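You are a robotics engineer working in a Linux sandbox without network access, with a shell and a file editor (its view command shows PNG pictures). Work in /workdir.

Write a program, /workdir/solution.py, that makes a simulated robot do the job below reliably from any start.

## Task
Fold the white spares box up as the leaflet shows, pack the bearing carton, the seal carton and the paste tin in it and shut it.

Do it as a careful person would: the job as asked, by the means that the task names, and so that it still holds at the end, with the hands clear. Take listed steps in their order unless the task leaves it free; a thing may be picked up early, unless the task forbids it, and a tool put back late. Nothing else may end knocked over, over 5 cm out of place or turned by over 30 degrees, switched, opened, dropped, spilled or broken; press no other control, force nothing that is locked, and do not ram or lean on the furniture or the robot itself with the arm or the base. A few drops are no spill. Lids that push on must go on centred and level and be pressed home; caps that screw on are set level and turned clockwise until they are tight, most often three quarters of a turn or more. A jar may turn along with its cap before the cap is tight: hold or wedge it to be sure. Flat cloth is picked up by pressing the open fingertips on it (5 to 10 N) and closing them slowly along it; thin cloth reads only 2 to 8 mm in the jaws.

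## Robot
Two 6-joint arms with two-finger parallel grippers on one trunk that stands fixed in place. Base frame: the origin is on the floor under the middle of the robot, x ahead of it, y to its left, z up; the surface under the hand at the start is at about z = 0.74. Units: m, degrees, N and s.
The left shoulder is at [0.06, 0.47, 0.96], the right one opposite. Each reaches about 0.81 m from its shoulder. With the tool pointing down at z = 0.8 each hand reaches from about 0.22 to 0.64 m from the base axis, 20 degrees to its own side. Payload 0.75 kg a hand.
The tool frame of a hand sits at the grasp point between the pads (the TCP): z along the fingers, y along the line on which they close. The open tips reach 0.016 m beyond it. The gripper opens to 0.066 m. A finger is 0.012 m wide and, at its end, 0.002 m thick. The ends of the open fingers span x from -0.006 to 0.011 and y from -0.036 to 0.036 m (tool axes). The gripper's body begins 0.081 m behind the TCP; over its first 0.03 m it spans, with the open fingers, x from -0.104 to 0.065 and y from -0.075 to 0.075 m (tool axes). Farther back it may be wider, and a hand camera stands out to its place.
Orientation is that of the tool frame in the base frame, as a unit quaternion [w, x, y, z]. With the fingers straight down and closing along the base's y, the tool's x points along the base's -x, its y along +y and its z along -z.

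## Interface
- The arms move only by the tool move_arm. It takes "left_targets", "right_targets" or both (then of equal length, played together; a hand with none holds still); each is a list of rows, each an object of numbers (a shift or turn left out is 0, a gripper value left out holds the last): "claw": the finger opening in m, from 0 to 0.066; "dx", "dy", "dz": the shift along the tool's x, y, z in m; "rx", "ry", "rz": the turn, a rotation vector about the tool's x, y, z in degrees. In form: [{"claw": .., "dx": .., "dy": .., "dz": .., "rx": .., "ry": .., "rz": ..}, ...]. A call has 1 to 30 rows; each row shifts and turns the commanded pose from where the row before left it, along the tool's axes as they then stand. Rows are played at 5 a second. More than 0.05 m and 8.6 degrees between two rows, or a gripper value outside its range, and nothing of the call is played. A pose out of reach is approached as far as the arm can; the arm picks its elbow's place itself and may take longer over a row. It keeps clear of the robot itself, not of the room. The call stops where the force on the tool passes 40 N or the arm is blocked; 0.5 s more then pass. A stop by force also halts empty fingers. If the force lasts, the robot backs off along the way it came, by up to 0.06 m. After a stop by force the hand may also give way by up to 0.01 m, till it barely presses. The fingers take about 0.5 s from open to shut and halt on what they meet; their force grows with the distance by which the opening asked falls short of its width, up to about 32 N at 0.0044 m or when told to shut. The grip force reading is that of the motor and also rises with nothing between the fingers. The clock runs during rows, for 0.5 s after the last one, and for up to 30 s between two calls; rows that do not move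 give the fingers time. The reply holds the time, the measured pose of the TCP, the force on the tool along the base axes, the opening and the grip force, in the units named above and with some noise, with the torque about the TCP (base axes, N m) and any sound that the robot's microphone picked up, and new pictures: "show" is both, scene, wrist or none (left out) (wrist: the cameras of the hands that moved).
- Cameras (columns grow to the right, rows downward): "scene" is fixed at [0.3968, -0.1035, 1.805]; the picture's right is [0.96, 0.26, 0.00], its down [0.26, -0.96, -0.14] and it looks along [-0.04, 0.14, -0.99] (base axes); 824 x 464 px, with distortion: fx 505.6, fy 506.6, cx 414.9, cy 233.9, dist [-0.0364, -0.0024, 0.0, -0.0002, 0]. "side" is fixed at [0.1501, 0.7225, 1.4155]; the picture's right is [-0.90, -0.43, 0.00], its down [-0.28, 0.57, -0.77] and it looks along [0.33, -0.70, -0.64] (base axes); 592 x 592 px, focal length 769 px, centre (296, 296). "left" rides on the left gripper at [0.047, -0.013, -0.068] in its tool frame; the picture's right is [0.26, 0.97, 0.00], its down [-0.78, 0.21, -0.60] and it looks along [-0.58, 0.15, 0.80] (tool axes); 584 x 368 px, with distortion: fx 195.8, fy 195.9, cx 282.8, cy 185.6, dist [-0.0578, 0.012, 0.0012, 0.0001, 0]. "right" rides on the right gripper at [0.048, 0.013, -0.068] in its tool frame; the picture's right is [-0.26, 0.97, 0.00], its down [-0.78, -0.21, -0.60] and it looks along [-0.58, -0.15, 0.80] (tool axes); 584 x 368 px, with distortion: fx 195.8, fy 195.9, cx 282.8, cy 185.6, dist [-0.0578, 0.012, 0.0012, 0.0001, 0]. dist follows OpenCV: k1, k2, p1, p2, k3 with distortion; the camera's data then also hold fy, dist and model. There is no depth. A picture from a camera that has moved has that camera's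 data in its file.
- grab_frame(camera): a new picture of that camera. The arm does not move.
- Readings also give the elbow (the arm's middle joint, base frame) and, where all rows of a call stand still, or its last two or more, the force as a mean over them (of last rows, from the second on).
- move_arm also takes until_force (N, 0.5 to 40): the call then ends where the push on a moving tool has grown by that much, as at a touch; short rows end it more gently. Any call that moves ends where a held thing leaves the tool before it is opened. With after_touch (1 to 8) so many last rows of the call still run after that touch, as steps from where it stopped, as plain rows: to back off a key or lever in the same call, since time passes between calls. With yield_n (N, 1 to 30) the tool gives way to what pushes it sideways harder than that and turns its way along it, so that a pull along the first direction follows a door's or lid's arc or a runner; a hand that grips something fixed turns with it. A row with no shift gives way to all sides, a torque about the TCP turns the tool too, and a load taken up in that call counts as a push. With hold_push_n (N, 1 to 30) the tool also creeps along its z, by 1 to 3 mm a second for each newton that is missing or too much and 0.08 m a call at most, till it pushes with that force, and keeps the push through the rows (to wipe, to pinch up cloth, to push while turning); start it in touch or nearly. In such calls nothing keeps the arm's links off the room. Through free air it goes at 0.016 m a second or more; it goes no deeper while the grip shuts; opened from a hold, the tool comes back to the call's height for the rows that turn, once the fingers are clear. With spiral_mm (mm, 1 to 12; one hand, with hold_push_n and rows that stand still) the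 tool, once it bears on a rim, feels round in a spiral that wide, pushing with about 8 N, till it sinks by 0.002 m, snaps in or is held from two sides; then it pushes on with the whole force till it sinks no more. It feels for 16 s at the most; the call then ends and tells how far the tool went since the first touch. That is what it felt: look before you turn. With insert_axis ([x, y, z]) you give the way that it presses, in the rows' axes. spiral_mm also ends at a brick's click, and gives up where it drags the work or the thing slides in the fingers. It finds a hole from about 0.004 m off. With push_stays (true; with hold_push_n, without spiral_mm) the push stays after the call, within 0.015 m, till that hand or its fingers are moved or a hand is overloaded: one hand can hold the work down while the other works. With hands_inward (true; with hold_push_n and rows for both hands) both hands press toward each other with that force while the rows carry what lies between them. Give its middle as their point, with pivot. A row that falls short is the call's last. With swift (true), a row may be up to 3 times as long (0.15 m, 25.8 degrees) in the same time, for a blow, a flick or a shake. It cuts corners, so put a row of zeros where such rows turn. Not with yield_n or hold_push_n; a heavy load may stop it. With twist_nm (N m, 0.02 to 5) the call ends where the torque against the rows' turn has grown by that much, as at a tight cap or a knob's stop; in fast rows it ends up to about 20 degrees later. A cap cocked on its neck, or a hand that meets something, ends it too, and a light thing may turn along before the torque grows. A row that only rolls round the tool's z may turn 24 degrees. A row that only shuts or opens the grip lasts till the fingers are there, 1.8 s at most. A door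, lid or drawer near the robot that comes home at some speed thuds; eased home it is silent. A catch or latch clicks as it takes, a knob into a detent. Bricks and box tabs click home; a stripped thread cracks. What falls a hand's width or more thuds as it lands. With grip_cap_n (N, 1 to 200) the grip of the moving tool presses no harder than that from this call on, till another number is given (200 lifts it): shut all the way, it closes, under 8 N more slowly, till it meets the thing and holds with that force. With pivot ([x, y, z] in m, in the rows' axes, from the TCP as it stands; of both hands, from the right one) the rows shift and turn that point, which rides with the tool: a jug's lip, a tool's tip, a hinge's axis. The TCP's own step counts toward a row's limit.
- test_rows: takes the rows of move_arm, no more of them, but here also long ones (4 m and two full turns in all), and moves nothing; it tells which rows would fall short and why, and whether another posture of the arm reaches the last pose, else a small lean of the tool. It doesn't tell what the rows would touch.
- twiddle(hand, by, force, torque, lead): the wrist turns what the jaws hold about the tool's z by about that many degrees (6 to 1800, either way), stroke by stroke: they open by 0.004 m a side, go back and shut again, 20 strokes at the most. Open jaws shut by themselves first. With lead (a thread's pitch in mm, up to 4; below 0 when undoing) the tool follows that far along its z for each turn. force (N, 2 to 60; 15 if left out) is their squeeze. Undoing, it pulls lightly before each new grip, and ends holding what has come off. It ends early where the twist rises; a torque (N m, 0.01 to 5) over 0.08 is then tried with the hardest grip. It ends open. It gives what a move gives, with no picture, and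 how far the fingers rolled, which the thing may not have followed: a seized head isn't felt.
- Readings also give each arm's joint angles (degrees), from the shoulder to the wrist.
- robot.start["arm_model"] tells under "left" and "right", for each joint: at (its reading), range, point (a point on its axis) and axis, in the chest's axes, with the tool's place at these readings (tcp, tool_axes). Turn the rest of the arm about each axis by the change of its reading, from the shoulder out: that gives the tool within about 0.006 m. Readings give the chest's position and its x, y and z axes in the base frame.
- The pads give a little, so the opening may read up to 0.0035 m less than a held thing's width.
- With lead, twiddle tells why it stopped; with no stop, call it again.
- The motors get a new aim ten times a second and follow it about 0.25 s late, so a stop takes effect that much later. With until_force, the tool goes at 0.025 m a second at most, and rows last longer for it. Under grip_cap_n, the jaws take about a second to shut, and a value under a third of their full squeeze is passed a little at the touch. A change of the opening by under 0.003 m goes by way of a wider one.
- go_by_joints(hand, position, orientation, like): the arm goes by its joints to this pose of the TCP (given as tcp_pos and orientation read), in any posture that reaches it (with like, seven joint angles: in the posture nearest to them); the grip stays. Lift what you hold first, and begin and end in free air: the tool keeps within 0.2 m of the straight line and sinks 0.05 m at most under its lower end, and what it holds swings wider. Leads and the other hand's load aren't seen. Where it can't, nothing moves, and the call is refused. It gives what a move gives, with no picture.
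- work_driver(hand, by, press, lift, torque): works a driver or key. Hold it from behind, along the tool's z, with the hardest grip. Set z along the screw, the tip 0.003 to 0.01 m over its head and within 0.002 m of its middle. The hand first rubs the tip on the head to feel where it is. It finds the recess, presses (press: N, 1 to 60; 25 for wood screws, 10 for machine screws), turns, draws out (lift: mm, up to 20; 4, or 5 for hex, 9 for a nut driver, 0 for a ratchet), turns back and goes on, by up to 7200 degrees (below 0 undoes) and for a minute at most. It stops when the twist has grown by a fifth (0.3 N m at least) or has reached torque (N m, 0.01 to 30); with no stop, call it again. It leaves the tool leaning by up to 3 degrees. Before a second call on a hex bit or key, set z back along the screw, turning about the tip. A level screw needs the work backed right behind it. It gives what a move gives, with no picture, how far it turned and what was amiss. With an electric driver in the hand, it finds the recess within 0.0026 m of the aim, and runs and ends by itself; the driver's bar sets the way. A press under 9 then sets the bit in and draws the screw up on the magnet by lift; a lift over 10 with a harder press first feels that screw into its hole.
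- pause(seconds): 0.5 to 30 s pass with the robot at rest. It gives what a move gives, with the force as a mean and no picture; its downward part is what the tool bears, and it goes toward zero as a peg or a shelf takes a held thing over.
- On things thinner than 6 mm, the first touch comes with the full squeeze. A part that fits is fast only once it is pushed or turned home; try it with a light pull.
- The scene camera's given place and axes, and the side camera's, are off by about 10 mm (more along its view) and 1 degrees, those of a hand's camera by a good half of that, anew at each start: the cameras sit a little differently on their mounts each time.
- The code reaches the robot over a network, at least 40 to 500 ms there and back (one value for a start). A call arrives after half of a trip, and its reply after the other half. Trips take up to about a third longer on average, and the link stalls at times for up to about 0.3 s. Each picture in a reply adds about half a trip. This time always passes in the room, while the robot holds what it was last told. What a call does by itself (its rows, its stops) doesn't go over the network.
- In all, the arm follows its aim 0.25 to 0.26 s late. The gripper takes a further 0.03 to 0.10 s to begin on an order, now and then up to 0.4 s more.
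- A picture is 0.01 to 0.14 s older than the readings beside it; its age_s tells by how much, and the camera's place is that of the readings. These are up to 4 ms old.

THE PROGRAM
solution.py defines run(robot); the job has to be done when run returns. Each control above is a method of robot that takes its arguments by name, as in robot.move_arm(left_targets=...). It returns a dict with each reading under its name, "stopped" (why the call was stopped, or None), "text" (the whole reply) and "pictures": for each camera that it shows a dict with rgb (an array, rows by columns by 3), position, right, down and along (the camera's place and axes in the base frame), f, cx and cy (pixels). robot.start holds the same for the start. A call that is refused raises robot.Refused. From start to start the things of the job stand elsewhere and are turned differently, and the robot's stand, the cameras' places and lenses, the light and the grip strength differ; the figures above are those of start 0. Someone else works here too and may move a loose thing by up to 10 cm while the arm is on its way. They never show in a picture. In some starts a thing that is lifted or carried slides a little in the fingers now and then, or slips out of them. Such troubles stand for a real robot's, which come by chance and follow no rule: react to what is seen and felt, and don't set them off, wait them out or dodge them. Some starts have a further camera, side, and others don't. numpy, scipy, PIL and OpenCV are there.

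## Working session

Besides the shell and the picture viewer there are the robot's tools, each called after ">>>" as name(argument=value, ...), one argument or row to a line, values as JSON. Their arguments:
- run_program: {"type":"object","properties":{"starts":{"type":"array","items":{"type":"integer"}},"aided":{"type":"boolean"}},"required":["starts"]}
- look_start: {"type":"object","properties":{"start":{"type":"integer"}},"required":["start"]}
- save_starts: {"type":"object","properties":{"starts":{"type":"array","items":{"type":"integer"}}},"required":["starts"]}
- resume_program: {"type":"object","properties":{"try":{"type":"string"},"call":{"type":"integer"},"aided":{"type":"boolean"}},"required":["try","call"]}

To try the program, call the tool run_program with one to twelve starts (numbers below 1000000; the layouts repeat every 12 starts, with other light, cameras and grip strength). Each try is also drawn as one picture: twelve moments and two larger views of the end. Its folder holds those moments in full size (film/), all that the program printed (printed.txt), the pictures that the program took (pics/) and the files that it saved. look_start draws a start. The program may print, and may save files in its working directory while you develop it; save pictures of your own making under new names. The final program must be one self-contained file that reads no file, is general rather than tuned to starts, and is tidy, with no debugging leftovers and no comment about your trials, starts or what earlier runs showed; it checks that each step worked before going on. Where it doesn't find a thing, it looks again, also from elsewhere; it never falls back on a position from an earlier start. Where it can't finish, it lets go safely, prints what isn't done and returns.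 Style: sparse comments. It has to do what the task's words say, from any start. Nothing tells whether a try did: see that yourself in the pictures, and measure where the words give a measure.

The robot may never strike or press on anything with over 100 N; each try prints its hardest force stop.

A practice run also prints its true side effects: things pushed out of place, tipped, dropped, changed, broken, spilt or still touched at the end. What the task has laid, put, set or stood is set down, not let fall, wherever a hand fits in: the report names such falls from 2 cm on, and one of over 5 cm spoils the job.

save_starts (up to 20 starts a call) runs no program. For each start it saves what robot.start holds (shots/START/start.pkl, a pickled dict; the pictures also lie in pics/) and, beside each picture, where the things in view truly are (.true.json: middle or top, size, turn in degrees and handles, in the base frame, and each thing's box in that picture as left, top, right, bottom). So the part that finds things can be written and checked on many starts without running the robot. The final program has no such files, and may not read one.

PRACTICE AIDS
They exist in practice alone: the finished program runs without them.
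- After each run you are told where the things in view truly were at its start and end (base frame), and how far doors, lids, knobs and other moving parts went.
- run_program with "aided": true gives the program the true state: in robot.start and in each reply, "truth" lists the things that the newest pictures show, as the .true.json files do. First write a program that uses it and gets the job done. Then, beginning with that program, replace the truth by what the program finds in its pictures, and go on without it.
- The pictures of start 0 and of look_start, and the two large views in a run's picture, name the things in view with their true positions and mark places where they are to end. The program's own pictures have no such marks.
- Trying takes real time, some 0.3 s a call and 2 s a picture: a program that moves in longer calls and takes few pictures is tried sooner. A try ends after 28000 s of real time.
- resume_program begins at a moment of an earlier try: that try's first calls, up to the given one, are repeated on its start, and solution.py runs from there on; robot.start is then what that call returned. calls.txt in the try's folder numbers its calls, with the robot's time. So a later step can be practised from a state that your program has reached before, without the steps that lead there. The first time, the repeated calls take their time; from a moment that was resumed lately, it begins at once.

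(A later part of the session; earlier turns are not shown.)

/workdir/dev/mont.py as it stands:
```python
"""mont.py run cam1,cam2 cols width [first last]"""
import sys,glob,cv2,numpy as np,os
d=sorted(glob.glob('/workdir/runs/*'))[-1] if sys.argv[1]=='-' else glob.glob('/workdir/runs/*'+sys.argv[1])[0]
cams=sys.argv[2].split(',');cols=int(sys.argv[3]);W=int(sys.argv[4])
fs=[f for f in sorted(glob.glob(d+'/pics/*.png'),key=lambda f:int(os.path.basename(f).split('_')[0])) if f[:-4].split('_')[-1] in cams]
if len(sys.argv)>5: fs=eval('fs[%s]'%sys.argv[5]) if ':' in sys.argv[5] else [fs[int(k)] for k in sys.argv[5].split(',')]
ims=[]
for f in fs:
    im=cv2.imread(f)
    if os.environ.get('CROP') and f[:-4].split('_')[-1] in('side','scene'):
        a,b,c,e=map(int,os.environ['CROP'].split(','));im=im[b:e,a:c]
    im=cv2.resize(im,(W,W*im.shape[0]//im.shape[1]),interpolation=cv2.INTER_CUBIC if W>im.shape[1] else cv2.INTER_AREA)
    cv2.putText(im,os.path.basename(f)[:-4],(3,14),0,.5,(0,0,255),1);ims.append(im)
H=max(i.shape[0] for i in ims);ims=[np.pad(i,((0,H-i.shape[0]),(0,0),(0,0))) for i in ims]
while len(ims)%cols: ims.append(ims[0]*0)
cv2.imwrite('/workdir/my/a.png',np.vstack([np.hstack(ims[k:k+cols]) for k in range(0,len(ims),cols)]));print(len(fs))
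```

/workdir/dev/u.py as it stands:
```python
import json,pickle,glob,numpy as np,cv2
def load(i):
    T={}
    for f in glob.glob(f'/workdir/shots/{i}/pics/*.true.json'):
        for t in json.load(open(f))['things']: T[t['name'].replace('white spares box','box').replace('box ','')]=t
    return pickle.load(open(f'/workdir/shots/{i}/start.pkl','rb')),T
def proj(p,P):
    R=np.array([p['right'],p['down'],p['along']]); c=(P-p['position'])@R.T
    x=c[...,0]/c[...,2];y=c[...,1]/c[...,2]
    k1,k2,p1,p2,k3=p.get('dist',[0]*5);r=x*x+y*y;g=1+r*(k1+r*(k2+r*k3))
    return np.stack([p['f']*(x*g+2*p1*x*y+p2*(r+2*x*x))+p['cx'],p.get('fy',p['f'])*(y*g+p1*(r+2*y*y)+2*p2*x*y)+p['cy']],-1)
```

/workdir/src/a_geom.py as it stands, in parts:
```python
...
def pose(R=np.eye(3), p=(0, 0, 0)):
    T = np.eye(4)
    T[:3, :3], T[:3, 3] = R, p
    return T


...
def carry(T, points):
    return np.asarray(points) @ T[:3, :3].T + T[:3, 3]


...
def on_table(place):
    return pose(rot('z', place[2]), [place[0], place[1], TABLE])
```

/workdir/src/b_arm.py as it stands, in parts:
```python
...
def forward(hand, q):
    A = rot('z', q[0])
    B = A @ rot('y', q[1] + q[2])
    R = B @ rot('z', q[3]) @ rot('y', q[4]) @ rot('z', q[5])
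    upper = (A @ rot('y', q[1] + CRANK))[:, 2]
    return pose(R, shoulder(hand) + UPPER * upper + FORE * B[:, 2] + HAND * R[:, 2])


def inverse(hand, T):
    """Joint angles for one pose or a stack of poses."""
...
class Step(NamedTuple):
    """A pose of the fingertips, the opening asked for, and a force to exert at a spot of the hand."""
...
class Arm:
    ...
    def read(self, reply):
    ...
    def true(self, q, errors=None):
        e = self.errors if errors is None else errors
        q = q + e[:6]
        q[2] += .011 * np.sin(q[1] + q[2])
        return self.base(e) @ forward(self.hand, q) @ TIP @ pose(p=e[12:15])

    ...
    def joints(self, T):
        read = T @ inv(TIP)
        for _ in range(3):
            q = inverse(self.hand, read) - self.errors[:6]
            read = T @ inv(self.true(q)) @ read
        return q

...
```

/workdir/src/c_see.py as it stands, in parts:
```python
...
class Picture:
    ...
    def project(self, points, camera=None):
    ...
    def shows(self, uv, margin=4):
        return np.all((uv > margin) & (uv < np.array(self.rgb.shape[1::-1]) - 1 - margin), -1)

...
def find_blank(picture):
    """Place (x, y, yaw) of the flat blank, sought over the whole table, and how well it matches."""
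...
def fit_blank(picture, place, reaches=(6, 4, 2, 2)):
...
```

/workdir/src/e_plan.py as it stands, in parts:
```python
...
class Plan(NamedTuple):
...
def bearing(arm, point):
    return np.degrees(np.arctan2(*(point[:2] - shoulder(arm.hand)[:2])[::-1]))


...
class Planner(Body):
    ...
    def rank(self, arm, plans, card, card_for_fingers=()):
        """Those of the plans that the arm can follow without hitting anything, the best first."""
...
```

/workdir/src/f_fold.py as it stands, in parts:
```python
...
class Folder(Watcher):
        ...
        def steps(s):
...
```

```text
truly, at the start (base frame, m): white spares box middle [0.334, -0.004, 0.741], turned 174.0 degrees; bearing carton middle [0.38, 0.36, 0.749], turned 2.0 degrees; white spares box inside top [0.334, -0.005, 0.743], turned 174.0 degrees; seal carton middle [0.482, 0.276, 0.749], turned 4.0 degrees; paste tin middle [0.482, 0.361, 0.749], turned 12.0 degrees; white spares box right side middle [0.223, 0.008, 0.741], turned to 0.0 degrees (shut 90.0, open 0.0); white spares box front wall middle [0.345, 0.103, 0.741], turned to -0.0 degrees (shut 90.0, open 0.0); white spares box back wall middle [0.323, -0.11, 0.741], turned to -0.0 degrees (shut 90.0, open 0.0); white spares box right front ear middle [0.234, 0.115, 0.741], turned to -0.0 degrees (shut 90.0, open 0.0); white spares box right back ear middle [0.211, -0.098, 0.741], turned to 0.0 degrees (shut 90.0, open 0.0); white spares box wall top middle [0.348, 0.132, 0.741], turned to -0.0 degrees (shut 90.0, open 0.0); white spares box left side middle [0.446, -0.016, 0.741], turned to 0.0 degrees (shut 90.0, open 0.0); white spares box inner wall middle [0.351, 0.16, 0.741], turned to -0.0 degrees (shut 90.0, open 0.0); white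 spares box left front ear middle [0.457, 0.091, 0.741], turned to -0.0 degrees (shut 90.0, open 0.0); white spares box left back ear middle [0.434, -0.122, 0.741], turned to 0.0 degrees (shut 90.0, open 0.0); white spares box lid middle [0.312, -0.212, 0.741], turned to 0.0 degrees (shut 90.0, open 0.0)
truly, at the end (base frame, m): white spares box middle [0.334, -0.004, 0.741], turned 174.0 degrees; bearing carton middle [0.38, 0.36, 0.749], turned 2.0 degrees; white spares box inside top [0.334, -0.005, 0.743], turned 174.0 degrees; seal carton middle [0.482, 0.276, 0.749], turned 4.0 degrees; paste tin middle [0.482, 0.361, 0.749], turned 12.0 degrees; push cap middle [0.3, -0.505, 0.746], turned -90.0 degrees; push cap middle [0.39, -0.505, 0.746], turned -90.0 degrees; axle nut middle [0.345, -0.565, 0.747], turned -90.0 degrees; white spares box lid flap middle [0.302, -0.309, 0.741], turned to 0.0 degrees (shut 90.0, open 0.0); bumper roller middle [0.255, -0.58, 0.749], turned -90.0 degrees; drive wheel middle [0.46, -0.6, 0.761], turned -90.0 degrees; sealed bearing middle [0.345, -0.64, 0.744], turned -90.0 degrees; axle spacer middle [0.255, -0.655, 0.744], turned -90.0 degrees; white spares box left lid wing middle [0.413, -0.226, 0.741], turned to 0.0 degrees (shut 90.0, open 0.0); white spares box lid middle [0.312, -0.212, 0.741], turned to 0.0 degrees (shut 90.0, open 0.0); white spares box right lid wing middle [0.211, -0.204, 0.741], turned to 0.0 degrees (shut 90.0, open 0.0)
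truly, parts that move: white spares box right side turns from 90 (shut) to 0 (open) degrees: 0 at the start, 0 to 0 on the way, 0 at the end; white spares box front wall turns from 90 (shut) to 0 (open) degrees: -0 at the start, -0 to -0 on the way, -0 at the end; white spares box back wall turns from 90 (shut) to 0 (open) degrees: -0 at the start, -0 to -0 on the way, -0 at the end; white spares box right front ear turns from 90 (shut) to 0 (open) degrees: -0 at the start, -0 to -0 on the way, -0 at the end; white spares box right back ear turns from 90 (shut) to 0 (open) degrees: 0 at the start, 0 to 0 on the way, 0 at the end; white spares box wall top turns from 90 (shut) to 0 (open) degrees: -0 at the start, -0 to -0 on the way, -0 at the end; white spares box left side turns from 90 (shut) to 0 (open) degrees: 0 at the start, 0 to 0 on the way, 0 at the end; white spares box inner wall turns from 90 (shut) to 0 (open) degrees: -0 at the start, -0 to -0 on the way, -0 at the end
DONE n=65 t=107 real=87 cpu=9

start 22: the program ran to its end; ended at 155 s after 77 calls; force stops 0; side effects: none; picture: runs/044_start22/film.png
truly, at the start (base frame, m): white spares box middle [0.377, -0.061, 0.741], turned -162.0 degrees; bearing carton middle [0.528, 0.226, 0.749], turned 9.0 degrees; white spares box inside top [0.377, -0.062, 0.743], turned -162.0 degrees; seal carton middle [0.35, 0.303, 0.749], turned 5.0 degrees; paste tin middle [0.31, 0.231, 0.749], turned 60.0 degrees; white spares box right front ear middle [0.237, 0.006, 0.741], turned to -0.0 degrees (shut 90.0, open 0.0); white spares box front wall middle [0.343, 0.041, 0.741], turned to -0.0 degrees (shut 90.0, open 0.0); white spares box right side middle [0.27, -0.096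, 0.741], turned to 0.0 degrees (shut 90.0, open 0.0); white spares box wall top middle [0.334, 0.069, 0.741], turned to -0.0 degrees (shut 90.0, open 0.0); white spares box inner wall middle [0.325, 0.096, 0.741], turned to -0.0 degrees (shut 90.0, open 0.0); white spares box left front ear middle [0.45, 0.076, 0.741], turned to -0.0 degrees (shut 90.0, open 0.0); white spares box right back ear middle [0.303, -0.197, 0.741], turned to 0.0 degrees (shut 90.0, open 0.0); white spares box left side middle [0.483, -0.026, 0.741], turned to 0.0 degrees (shut 90.0, open 0.0); white spares box back wall middle [0.41, -0.163, 0.741], turned to -0.0 degrees (shut 90.0, open 0.0); white spares box left back ear middle [0.516, -0.128, 0.741], turned to 0.0 degrees (shut 90.0, open 0.0); white spares box right lid wing middle [0.346, -0.294, 0.741], turned to 0.0 degrees (shut 90.0, open 0.0)
truly, at the end (base frame, m): white spares box middle [0.377, -0.061, 0.741], turned -162.0 degrees; bearing carton middle [0.528, 0.226, 0.749], turned 9.0 degrees; white spares box inside top [0.377, -0.062, 0.743], turned -162.0 degrees; seal carton middle [0.35, 0.303, 0.749], turned 5.0 degrees; paste tin middle [0.31, 0.231, 0.749], turned 60.0 degrees; push cap middle [0.35, -0.555, 0.746], turned -90.0 degrees; push cap middle [0.44, -0.555, 0.746], turned -90.0 degrees; white spares box right lid wing middle [0.346, -0.294, 0.741], turned to 0.0 degrees (shut 90.0, open 0.0); axle nut middle [0.395, -0.615, 0.747], turned -90.0 degrees; white spares box lid flap middle [0.472, -0.352, 0.741], turned to 0.0 degrees (shut 90.0, open 0.0); bumper roller middle [0.305, -0.63, 0.749], turned -90.0 degrees; white spares box lid middle [0.442, -0.26, 0.741], turned to 0.0 degrees (shut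 90.0, open 0.0); sealed bearing middle [0.395, -0.69, 0.744], turned -90.0 degrees; drive wheel middle [0.51, -0.65, 0.761], turned -90.0 degrees; axle spacer middle [0.305, -0.705, 0.744], turned -90.0 degrees; white spares box right back ear middle [0.303, -0.197, 0.741], turned to 0.0 degrees (shut 90.0, open 0.0)
truly, parts that move: white spares box right front ear turns from 90 (shut) to 0 (open) degrees: -0 at the start, -0 to -0 on the way, -0 at the end; white spares box front wall turns from 90 (shut) to 0 (open) degrees: -0 at the start, -0 to -0 on the way, -0 at the end; white spares box right side turns from 90 (shut) to 0 (open) degrees: 0 at the start, 0 to 0 on the way, 0 at the end; white spares box wall top turns from 90 (shut) to 0 (open) degrees: -0 at the start, -0 to -0 on the way, -0 at the end; white spares box inner wall turns from 90 (shut) to 0 (open) degrees: -0 at the start, -0 to -0 on the way, -0 at the end; white spares box left front ear turns from 90 (shut) to 0 (open) degrees: -0 at the start, -0 to -0 on the way, -0 at the end; white spares box right back ear turns from 90 (shut) to 0 (open) degrees: 0 at the start, 0 to 0 on the way, 0 at the end; white spares box left side turns from 90 (shut) to 0 (open) degrees: 0 at the start, 0 to 0 on the way, 0 at the end
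DONE n=77 t=151 real=108 cpu=13

start 23: the program ran to its end; ended at 86 s after 44 calls; force stops 0; side effects: none; picture: runs/044_start23/film.png
truly, at the start (base frame, m): white spares box middle [0.415, -0.267, 0.741], turned 136.0 degrees; bearing carton middle [0.502, 0.026, 0.749], turned -152.0 degrees; white spares box inside top [0.414, -0.268, 0.743], turned 136.0 degrees; seal carton middle [0.371, -0.051, 0.749], turned -148.0 degrees; paste tin middle [0.639, -0.154, 0.749], turned 106.0 degrees; white spares box back wall middle [0.34, -0.343, 0.741], turned to -0.0 degrees (shut 90.0, open 0.0); white spares box left back ear middle [0.42, -0.421, 0.741], turned to 0.0 degrees (shut 90.0, open 0.0); white spares box lid middle [0.268, -0.416, 0.741], turned to 0.0 degrees (shut 90.0, open 0.0); white spares box left lid wing middle [0.339, -0.49, 0.741], turned to 0.0 degrees (shut 90.0, open 0.0); white spares box left side middle [0.495, -0.345, 0.741], turned to 0.0 degrees (shut 90.0, open 0.0); white spares box right back ear middle [0.26, -0.265, 0.741], turned to 0.0 degrees (shut 90.0, open 0.0); white spares box right lid wing middle [0.194, -0.347, 0.741], turned to 0.0 degrees (shut 90.0, open 0.0); white spares box right side middle [0.335, -0.188, 0.741], turned to 0.0 degrees (shut 90.0, open 0.0); white spares box lid flap middle [0.2, -0.486, 0.741], turned to 0.0 degrees (shut 90.0, open 0.0); white spares box right front ear middle [0.41, -0.112, 0.741], turned to -0.0 degrees (shut 90.0, open 0.0); white spares box front wall middle [0.49, -0.19, 0.741], turned to -0.0 degrees (shut 90.0, open 0.0)
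truly, at the end (base frame, m): white spares box middle [0.415, -0.267, 0.741], turned 136.0 degrees; bearing carton middle [0.502, 0.026, 0.749], turned -152.0 degrees; white spares box inside top [0.414, -0.268, 0.743], turned 136.0 degrees; seal carton middle [0.371, -0.051, 0.749], turned -148.0 degrees; paste tin middle [0.639, -0.154, 0.749], turned 106.0 degrees; white spares box left lid wing middle [0.339, -0.49, 0.741], turned to 0.0 degrees (shut 90.0, open 0.0); white spares box lid middle [0.268, -0.416, 0.741], turned to 0.0 degrees (shut 90.0, open 0.0); white spares box left back ear middle [0.42, -0.421, 0.741], turned to 0.0 degrees (shut 90.0, open 0.0); white spares box back wall middle [0.34, -0.343, 0.741], turned to -0.0 degrees (shut 90.0, open 0.0); white spares box lid flap middle [0.2, -0.486, 0.741], turned to 0.0 degrees (shut 90.0, open 0.0); white spares box right lid wing middle [0.194, -0.347, 0.741], turned to 0.0 degrees (shut 90.0, open 0.0); white spares box left side middle [0.495, -0.345, 0.741], turned to 0.0 degrees (shut 90.0, open 0.0); white spares box right back ear middle [0.26, -0.265, 0.741], turned to 0.0 degrees (shut 90.0, open 0.0); box leaflet middle [0.644, -0.479, 0.873], turned -117.0 degrees; white spares box right side middle [0.335, -0.188, 0.741], turned to 0.0 degrees (shut 90.0, open 0.0); white spares box left front ear middle [0.57, -0.269, 0.741], turned to -0.0 degrees (shut 90.0, open 0.0)
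truly, parts that move: white spares box back wall turns from 90 (shut) to 0 (open) degrees: -0 at the start, -0 to -0 on the way, -0 at the end; white spares box left back ear turns from 90 (shut) to 0 (open) degrees: 0 at the start, 0 to 0 on the way, 0 at the end; white spares box lid turns from 90 (shut) to 0 (open) degrees: 0 at the start, 0 to 0 on the way, 0 at the end; white spares box left lid wing turns from 90 (shut) to 0 (open) degrees: 0 at the start, 0 to 0 on the way, 0 at the end; white spares box left side turns from 90 (shut) to 0 (open) degrees: 0 at the start, 0 to 0 on the way, 0 at the end; white spares box right back ear turns from 90 (shut) to 0 (open) degrees: 0 at the start, 0 to 0 on the way, 0 at the end; white spares box right lid wing turns from 90 (shut) to 0 (open) degrees: 0 at the start, 0 to 0 on the way, 0 at the end; white spares box right side turns from 90 (shut) to 0 (open) degrees: 0 at the start, 0 to 0 on the way, 0 at the end
DONE n=44 t=83 real=77 cpu=10
```

```bash
cd /workdir && dev/l 12 | sed 's/ carton//; s/left /L/g; s/right /R/g' | tr '\n' ' ' | sed 's/== .workdir.runs./\n/g; s/DONE.\{20,35\}cpu=[0-9]*//g' | cut -c1-700
```

```text
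044_start12 ## survey t=0  3 blank 0.84 0.62 391,-15,-1;  3 bearing 0.75 440,287,332;  3 seal 0.90 585,354,207;  3 paste tin 0.87 361,249,0; L48 221 0.25 ; L48 113 0.25 ; L48 169 0.27 ; L48 254 0.30 ; L48 131 0.29 ; L48 268 0.29 ; L48 369 0.29 ; R48 207 0.26 ; R32 146 0.68 ; R46 106 0.62 ; R47 232 0.58 ; R48 310 0.55 ;  69 bearing 0.75 415,275,332 err -1,-2,-2;  69 seal 0.90 560,342,207 err -3,-1,-2;  69 paste tin 0.87 336,237,0 err -1,-2,0; (ck 70)    
044_start13 ## survey t=0  3 blank 1.00 0.68 464,-47,-1;  3 bearing 0.80 393,259,320;  3 seal 0.91 522,231,266;  3 paste tin 0.91 623,234,0; L47 230 0.28 ; L47 95 0.29 ; L48 160 0.29 ; L48 221 0.29 ; L48 178 0.29 ; L47 246 0.30 ; L48 361 0.30 ; R48 255 0.24 ; R48 81 0.30 ; R48 144 0.31 ; R48 279 0.31 ; R47 114 0.33 ; R48 252 0.34 ; R48 298 0.34 ;  74 bearing 0.80 396,258,320 err 0,-3,0;  74 seal 0.91 525,230,266 err -1,-2,0;  74 paste tin 0.91 626,233,0 err -1,-2,0; (ck 75)    
044_start14 ## survey t=0  3 blank 0.69 0.68 411,-34,6;  3 bearing 0.86 426,266,165;  3 seal 0.78 669,275,26;  3 paste tin 0.93 323,211,0; L47 118 0.40 ; L48 287 0.38 ; L48 385 0.37 ;  FAILED survey: the Lhand cannot see the blank well enough n=38 t=69 real=62 cpu=8  
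044_start15 ## survey t=0  3 blank 0.96 0.68 471,-86,-16;  3 bearing 0.88 585,249,119;  3 seal 0.91 491,180,176;  3 paste tin 0.91 348,253,0; L48 188 0.31 ; L47 109 0.32 ; L48 146 0.33 ; L48 195 0.33 ;     [22] Lhand out of reach, approached as far as the arm can: row 21 (row 21: joint 2 at its end (1 is at the shoulder); short by 0.003 m and 3.0 degrees)    [23] Lhand out of reach, approached as far as the arm can: row 3 (row 3: joint 2 at its end (1 is at the shoulder); short by 0.009 m and 0.0 degrees)    [24] Lhand out of reach, approached as far as the arm can: row 1 (row 1: joint 2 at its end (1 is at the shoulder); short by 0.022 m and 2.0 degrees) L47 135 0.33 ; L48 271 0.33 ; L48 30
044_start16 ## survey t=0  3 blank 0.81 0.59 390,-53,12;  3 bearing 0.77 407,207,249;  3 seal 0.91 562,320,152;  3 paste tin 0.92 311,252,0; L48 217 0.30 ; L48 120 0.30 ; L48 173 0.30 ; L48 186 0.30 ; L48 144 0.29 ; L48 295 0.30 ; L48 339 0.31 ; R48 194 0.22 ; R48 70 0.22 ; R48 94 0.27 ; R47 98 0.53 ; R48 273 0.53 ; R48 279 0.52 ;  69 bearing 0.77 429,226,249 err -1,-2,1;  69 seal 0.91 584,339,152 err -3,-2,0;  69 paste tin 0.92 333,271,0 err 0,-3,0; (ck 70)    
044_start17 ## survey t=0  3 blank 0.87 0.64 414,-12,24;  3 bearing 0.69 329,272,210;  3 seal 0.91 605,262,351;  3 paste tin 0.90 506,251,0; L48 222 0.28 ; L48 194 0.28 ; L48 193 0.28 ; L48 142 0.27 ; L47 150 0.27 ; L48 288 0.29 ; L47 322 0.33 ; R48 194 0.24 ; R48 93 0.25 ; R47 95 0.27 ; R45 260 0.29 ; R48 99 0.29 ; R48 265 0.30 ; R48 219 0.30 ;  72 bearing 0.69 321,290,210 err -1,-3,1;  72 seal 0.91 597,280,351 err -3,-1,1;  72 paste tin 0.90 498,269,0 err -2,-1,0; (ck 73)    
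044_start18 ## survey t=0  3 blank 0.81 0.69 379,-71,13;  3 bearing 0.85 427,329,95;  3 seal 0.90 550,209,336;  3 paste tin 0.90 377,242,5; L48 225 0.27 ; L48 116 0.27 ; L48 186 0.28 ; L48 185 0.29 ; L48 139 0.34 ; L48 297 0.35 ; L47 341 0.38 ; R48 193 0.21 ; R48 82 0.23 ; R48 98 0.23 ; R48 100 0.28 ; R48 288 0.29 ; R48 266 0.31 ;  69 bearing 0.85 430,351,95 err 3,-2,0;  69 seal 0.90 553,231,336 err 1,-3,0;  69 paste tin 0.90 380,264,5 err 2,-2,0; (ck 70)    
044_start19 ## survey t=0  3 blank 0.99 0.69 344,-41,30;  3 bearing 0.76 317,282,104;  3 seal 0.81 418,229,200;  3 paste tin 0.90 509,246,0; L47 338 0.26 ; L44 281 0.29 ; L48 301 0.29 ; L48 161 0.29 ; L48 161 0.28 ; L46 295 0.28 ; L47 331 0.29 ; R24 186 0.13 ; R47 73 0.32 ; R48 83 0.31 ; R47 84 0.34 ; R47 273 0.36 ; R48 211 0.36 ;  69 bearing 0.76 335,282,104 err 3,-2,1;  69 seal 0.81 436,229,200 err 1,-2,0;  69 paste tin 0.90 527,246,0 err 1,-2,0; (ck 70)    
044_start20 ## survey t=0  3 blank 0.64 0.55 395,-251,-33;  3 bearing 0.72 466,31,234;  3 seal 0.91 519,-26,-6;  3 paste tin 0.88 382,-4,0; R48 214 0.29 ; R44 71 0.28 ;     [13] Rhand out of reach, approached as far as the arm can: row 2 (row 2: the arm would meet the robot's body; short by 0.005 m and 0.0 degrees) R33 115 0.27 ; R48 251 0.29 ; R48 257 0.35 ;  29 bearing 0.72 457,11,234 err -2,-4,0;  29 seal 0.91 510,-46,-6 err 0,-2,0;  29 paste tin 0.88 373,-24,0 err 1,-1,0; (ck 30)  DONE n=30 t=51 real=54 cpu=8  
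044_start21 ## survey t=0  3 blank 0.38 0.68 350,-9,-6;  3 bearing 0.83 395,353,3;  3 seal 0.93 496,269,3;  3 paste tin 0.92 496,354,0; L48 202 0.21 ; L48 128 0.22 ; L48 155 0.25 ; L48 129 0.26 ; L48 222 0.26 ; L48 369 0.29 ; R48 202 0.31 ; R48 109 0.31 ; R48 73 0.99 ; R48 245 0.94 ; R47 243 0.90 ;  64 bearing 0.83 373,361,3 err 0,-2,1;  64 seal 0.93 474,277,3 err -1,-2,-1;  64 paste tin 0.92 474,362,0 err -1,-2,0; (ck 65)    
044_start22 ## survey t=0  3 blank 0.64 0.63 384,-77,19;  3 bearing 0.74 534,211,11;  3 seal 0.91 351,284,6;  3 paste tin 0.91 313,212,0; L48 217 0.30 ; L47 151 0.30 ; L48 206 0.30 ; L48 155 0.30 ; L47 150 0.30 ; L48 287 0.31 ; L47 334 0.35 ; R48 188 0.26 ; R48 88 0.28 ; R48 93 0.30 ; R48 190 0.32 ; R48 117 0.36 ; R47 270 0.38 ; R48 214 0.38 ;  76 bearing 0.74 524,233,11 err 5,-2,2;  76 seal 0.91 341,306,6 err 1,-2,1;  76 paste tin 0.91 303,234,0 err 2,-2,0; (ck 77)    
044_start23 ## survey t=0  3 blank 0.79 0.58 408,-243,-46;  3 bearing 0.79 503,45,206;  3 seal 0.59 378,-23,215;  3 paste tin 0.92 634,-137,0; R48 247 0.31 ;     [13] Rhand out of reach, approached as far as the arm can: row 2 (row 2: the arm would meet the robot's body; short by 0.01 m and 0.0 degrees) R27 300 0.34 ; R48 204 0.35 ;     [22] Rhand out of reach, approached as far as the arm can: row 28 (row 28: joint 6 at its end (1 is at the shoulder); short by 0.004 m and 4.0 degrees) R48 112 0.38 ; R48 339 0.41 ; R48 261 0.40 ;  43 bearing 0.79 510,14,206 err -2,-2,-2;  43 seal 0.59 385,-54,215 err 7,3,2;  43 paste tin 0.92 641,-168,0 err -2,1,0; (ck 44)  DONE n=44 t=83 real=77 cpu=10  Wed
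```

```bash
cd /workdir && python3 - <<'EOF'
import sys;sys.path.insert(0,'dev')
from u import load
s,t=load(15)
for j in s['arm_model']['left'] if isinstance(s['arm_model']['left'],list) else s['arm_model']['left'].items(): print(str(j)[:900])
EOF
sed -n 20,26p runs/044_start15/calls.txt | cut -c1-300; ls runs/044_start15 runs/044_start15/pics | head -60 | tr '\n' ' '; cat runs/044_start15/pics/*4_left.json | head -c 900
```

```text
('at', [21.35, 7.99, 0.0, 96.46, -0.02, 76.17, 21.26])
('range', [[-175.0, 175.0], [-104.0, 70.0], [0.0, 0.0], [2.0, 178.0], [-175.0, 175.0], [-105.0, 126.0], [-175.0, 175.0]])
('point', [[0.06, 0.47, -0.0481], [0.06, 0.47, 0.0], [0.06, 0.47, 0.0], [0.1537, 0.4334, 0.2888], [0.3341, 0.3628, 0.2389], [0.4243, 0.3276, 0.214], [0.4233, 0.328, 0.1092]])
('axis', [[0.0, 0.0, -1.0], [0.3641, 0.9314, 0.0], [0.0, 0.0, 0.0], [0.3641, 0.9314, 0.0], [-0.9019, 0.3526, 0.2495], [0.3642, 0.9313, 0.0004], [0.0099, -0.0043, 0.9999]])
('slides', [False, False, False, False, False, False, False])
('tcp', [0.4224, 0.3284, 0.0142])
('tool_axes', [[-1.0, 0.001, 0.0091], [0.001, 1.0, 0.0043], [-0.0091, 0.0043, -0.9999]])
20 34.2 s grab_frame
21 36.0 s move_arm
22 40.8 s move_arm
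23 42.0 s move_arm
24 42.8 s move_arm
25 42.9 s grab_frame
26 44.8 s move_arm
runs/044_start15: calls.txt ck film film.png log.txt pics printed.txt solution.py  runs/044_start15/pics: 000_left.json 000_left.png 000_right.json 000_right.png 000_scene.json 000_scene.png 000_side.json 000_side.png 003_scene.json 003_scene.png 007_left.json 007_left.png 012_left.json 012_left.png 018_left.json 018_left.png 024_left.json 024_left.png 030_left.json 030_left.png 036_left.json 036_left.png 042_left.json 042_left.png 050_right.json 050_right.png 054_right.json 054_right.png 061_right.json 061_right.png 067_right.json 067_right.png 073_right.json 073_right.png 079_right.json 079_right.png 085_right.json 085_right.png 090_scene.json 090_scene.png 091_scene.json 091_scene.png {"position": [0.3613, -0.0985, 0.8863], "right": [-0.9341, -0.0989, -0.343], "down": [-0.0977, 0.995, -0.0207], "along": [0.3434, 0.0141, -0.9391], "f": 195.8, "cx": 282.8, "cy": 185.6, "fy": 195.9, "dist": [-0.0578, 0.012, 0.0012, 0.0001, 0], "model": "radial", "age_s": 0.095}
```

```bash
cd /workdir && cat >> dev/h.py <<'EOF'
def load_job(path):
    f=sorted(glob.glob('/workdir/runs/%s*/ck/*%s.ck'%tuple((path+'/').split('/')[:2])))[-1]
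    j=Job.__new__(Job);d,n,tr=pickle.load(open(f,'rb'));j.__dict__.update(d);j.tr=tr;return j
EOF
PYTHONPATH=dev python3 - <<'EOF'
from h import *
for st,hand in (('15','left'),('20','right'),('23','right')):
  j=load_job('044_start'+st);arm=getattr(j,hand);B=on_table(j.place);s=SIDE[hand]
  print(st,np.degrees(arm.errors[:9]),arm.errors[9:15]*1e3)
  card = [(T, half + .02) for T, half in j.card()]
  for x, y, z, lean, skew, roll in VIEWS[arm.hand]:
    plans = []
    for more, inward, up in product(range(lean, 51, 5), (1, .6, .2), (0, 25, 50)):
        p = carry(B, np.array([x * inward, y, z + up]) * MM)
        step = Step(pose(aim(bearing(arm, p) + s * skew, more, s * (roll + skew)), p), WIDE)
        plans.append(Plan(more - 30 * inward + up, [step],(more,inward,up)))
    for p in j.rank(arm,plans,card,card)[:1]: print(p.detail,np.degrees(arm.joints(p.steps[0].pose)),p.steps[0].pose[:3,3]*1e3)
EOF
```

```text
Traceback (most recent call last):
  File "<stdin>", line 1, in <module>
  File "/workdir/dev/h.py", line 4, in <module>
    for _f in sorted(glob.glob(os.environ.get('SRC','/workdir/src')+'/*.py')): exec(compile(open(_f).read(),_f,'exec'))
                                                                               ~~~~^^^^^^^^^^^^^^^^^^^^^^^^^^^^^^^^^^^^
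  File "/workdir/src/a_geom.py", line 5, in <module>
    import cv2
ModuleNotFoundError: No module named 'cv2'
```

```bash
cd /workdir && cat > dev/py <<'EOF'
#!/bin/bash
PYTHONPATH=/workdir/dev:$PYTHONPATH exec python3 "$@"
EOF
chmod +x dev/py; dev/py - <<'EOF'
from h import *
for st,hand in (('15','left'),('20','right'),('23','right')):
  j=load_job('044_start'+st);arm=getattr(j,hand);B=on_table(j.place);s=SIDE[hand]
  print(st,np.degrees(arm.errors[:9]),arm.errors[9:15]*1e3)
  card = [(T, half + .02) for T, half in j.card()]
  for x, y, z, lean, skew, roll in VIEWS[arm.hand]:
    plans = []
    for more, inward, up in product(range(lean, 51, 5), (1, .6, .2), (0, 25, 50)):
        p = carry(B, np.array([x * inward, y, z + up]) * MM)
        step = Step(pose(aim(bearing(arm, p) + s * skew, more, s * (roll + skew)), p), WIDE)
        plans.append(Plan(more - 30 * inward + up, [step],(more,inward,up)))
    for p in j.rank(arm,plans,card,card)[:1]: print(p.detail,np.degrees(arm.joints(p.steps[0].pose)),p.steps[0].pose[:3,3]*1e3)
EOF
```

```text
15 [-0.2  0.3 -0.7  1.9  2.3  1.1  0.1 -0.2 -0.2] [ 2.9 -2.9 -2.8  0.5  0.2 -0.7]
(10, 1, 0) [-44.1  44.7  54.   -2.2  68.9 -50.7] [477.9  54.  870. ]
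(20, 0.6, 0) [-47.5  61.2  39.4  13.2  63.2 -10.3] [526.9  29.3 790. ]
(20, 1, 0) [-42.   37.7  83.7 -24.3  47.3 -70.8] [407.9  64.1 800. ]
(40, 0.6, 0) [ -59.5   49.2   71.5   -2.7   16.9 -130.3] [ 392.8 -108.6  790. ]
(40, 0.6, 0) [-55.3  65.9  37.2  -1.9  34.6  28.7] [ 473.4 -132.2  790. ]
(30, 1, 0) [-41.4  57.2  46.7 -23.3  50.4 113.5] [518.6 -20.4 810. ]
(5, 1, 0) [-43.3  45.9  69.4  -2.1  57.4  38.8] [457.5  91.2 780. ]
20 [ 0.6  0.5 -0.4 -2.6  1.3  1.4 -0.1 -0.6  0.6] [ 0.   0.  -1.8  0.3  0.6  0.2]
(10, 1, 0) [ 14.9 -15.  142.1   3.2  41.6  47.4] [ 303.5 -396.2  870. ]
(15, 1, 0) [ -7.    2.9 146.  -25.9  22.7  32.9] [ 318.4 -537.5  790. ]
(20, 1, 50) [-23.4 -37.4 164.5  27.4  52.4  39. ] [ 190.1 -441.4  850. ]
(25, 1, 0) [  -2.1    9.3  136.9   51.7   24.9 -156.3] [ 392.3 -406.6  800. ]
(5, 1, 0) [ 32.2   5.1 143.9   3.6  24.8 -42. ] [ 275.2 -329.8  780. ]
23 [-1.1  0.3 -0.   2.6  0.9  0.2 -0.2 -0.5 -1.1] [ 0.   0.  -0.4  0.4  0.4 -0.5]
(10, 1, 0) [ 21.7 -12.9 140.3  -1.9  41.4  48.5] [ 306.8 -378.2  870. ]
(15, 1, 0) [  0.3  -0.9 152.  -33.9  21.3  38.5] [ 289.7 -519.3  790. ]
(20, 1, 50) [  1.1 -33.3 162.8  23.8  49.3  41.6] [ 186.2 -396.8  850. ]
(25, 1, 0) [   1.     9.6  136.9   47.6   25.  -156.3] [ 391.  -408.2  800. ]
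(5, 1, 0) [ 37.2   9.2 137.7  -1.7  26.9 -40.7] [ 294.2 -307.2  780. ]
```

```bash
cd /workdir && cat > dev/cal4.py <<'EOF'
"""offline calibration on the pictures of a run"""
from h import *
import json
from u import load
def pic(f):
    d=json.load(open(f[:-4]+'.json'));d['rgb']=cv2.imread(f)[...,::-1].copy();return Picture(d)
def setup(d):
    i=int(d.split('start')[1]);fs=sorted(glob.glob(d+'/pics/*.png'));s,_=load(0)
    p=pic(d+'/pics/003_scene.png');place,_=find_blank(p);place,_=fit_blank(p,place,(8,6,4,4))
    for hand in SIDE:
        arm=Arm(hand);p0=Picture(s['pictures'][hand]);arm.read(s);arm.mount=inv(forward(hand,arm.q)@TIP)@p0.given
        if os.path.exists('/workdir/shots/%d'%i):
            s1,_=load(i);arm.read(s1);arm.mount=inv(forward(hand,arm.q)@TIP)@Picture(s1['pictures'][hand]).given
        ps=[pic(f) for f in fs if f.endswith(hand+'.png') and 0<int(os.path.basename(f).split('_')[0])<95]
        yield arm,place,[(p,inverse(hand,p.given@inv(arm.mount)@inv(TIP))) for p in ps]
def draw(p,pts,cam,col,im):
    for u in p.project(pts,cam):
        if p.shows(u): cv2.circle(im,tuple(np.int32(u*8)),8,col,-1,shift=3)
if __name__=='__main__':
    ims=[]
    for st,hand in (('14','left'),('21','right')):
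      for arm,place,vs in setup('/workdir/runs/044_start'+st):
        if arm.hand==hand:
            for p,q in vs[:6]:
                im=p.rgb[...,::-1].copy();draw(p,carry(on_table(place),EDGE_POINTS),arm.true(q)@arm.eye(),(0,0,255),im);ims.append(cv2.resize(im,None,fx=.66,fy=.66,interpolation=cv2.INTER_AREA))
    while len(ims)%3: ims.append(ims[0]*0)
    cv2.imwrite('/workdir/my/a.png',np.vstack([np.hstack(ims[k:k+3]) for k in range(0,len(ims),3)]))
EOF
dev/py dev/cal4.py
```

```text
(no output)
```

View /workdir/my/a.png

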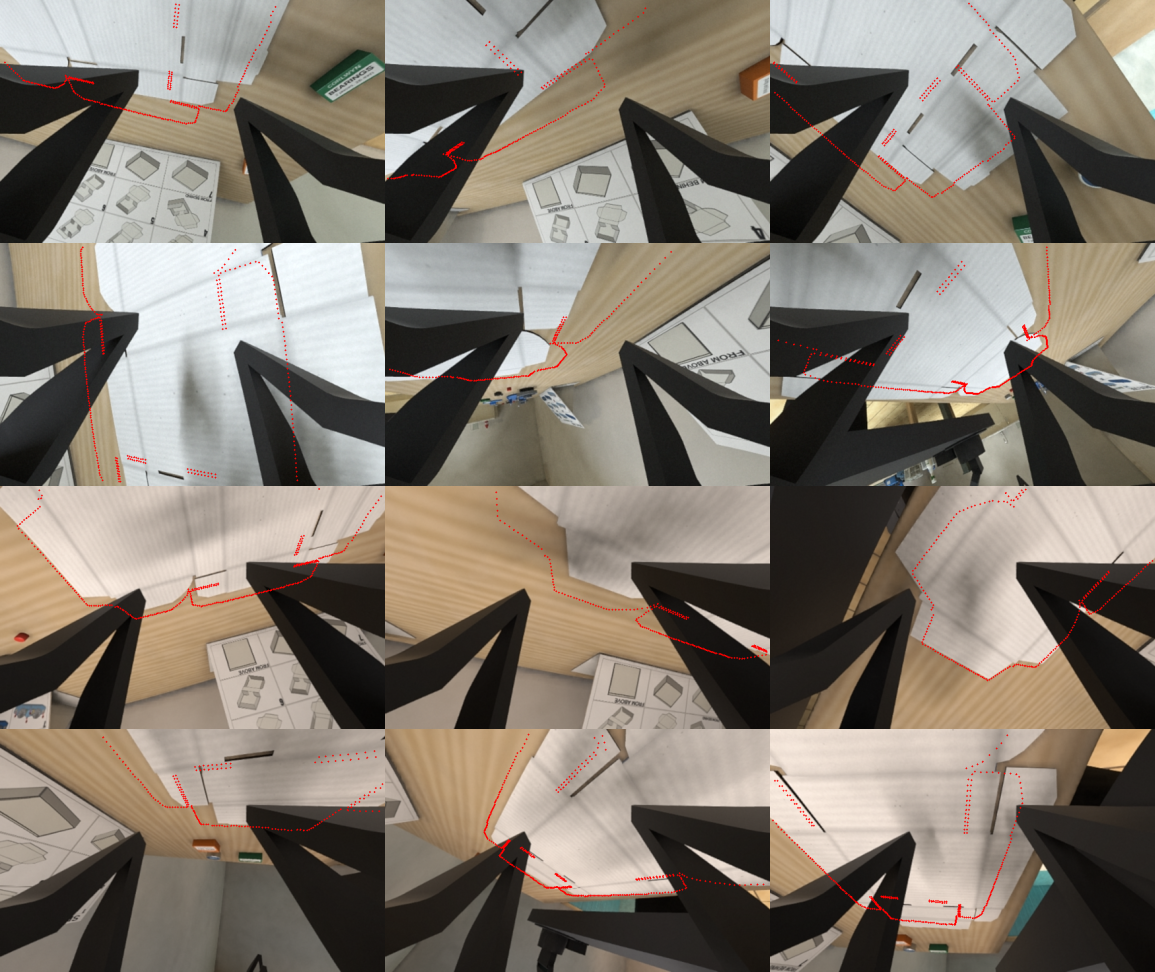

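```bash
cd /workdir && ls runs/042_start4/pics runs/040_start4/pics runs/039_start4/pics | grep -E 'left|right' | grep png | tr '\n' ' ' | cut -c1-600; python3 dev/mont.py 039_start4 left,right 3 390 1:7
```

```text
725_right.png 747_right.png 705_right.png 727_right.png 796_left.png 824_left.png 
1
```

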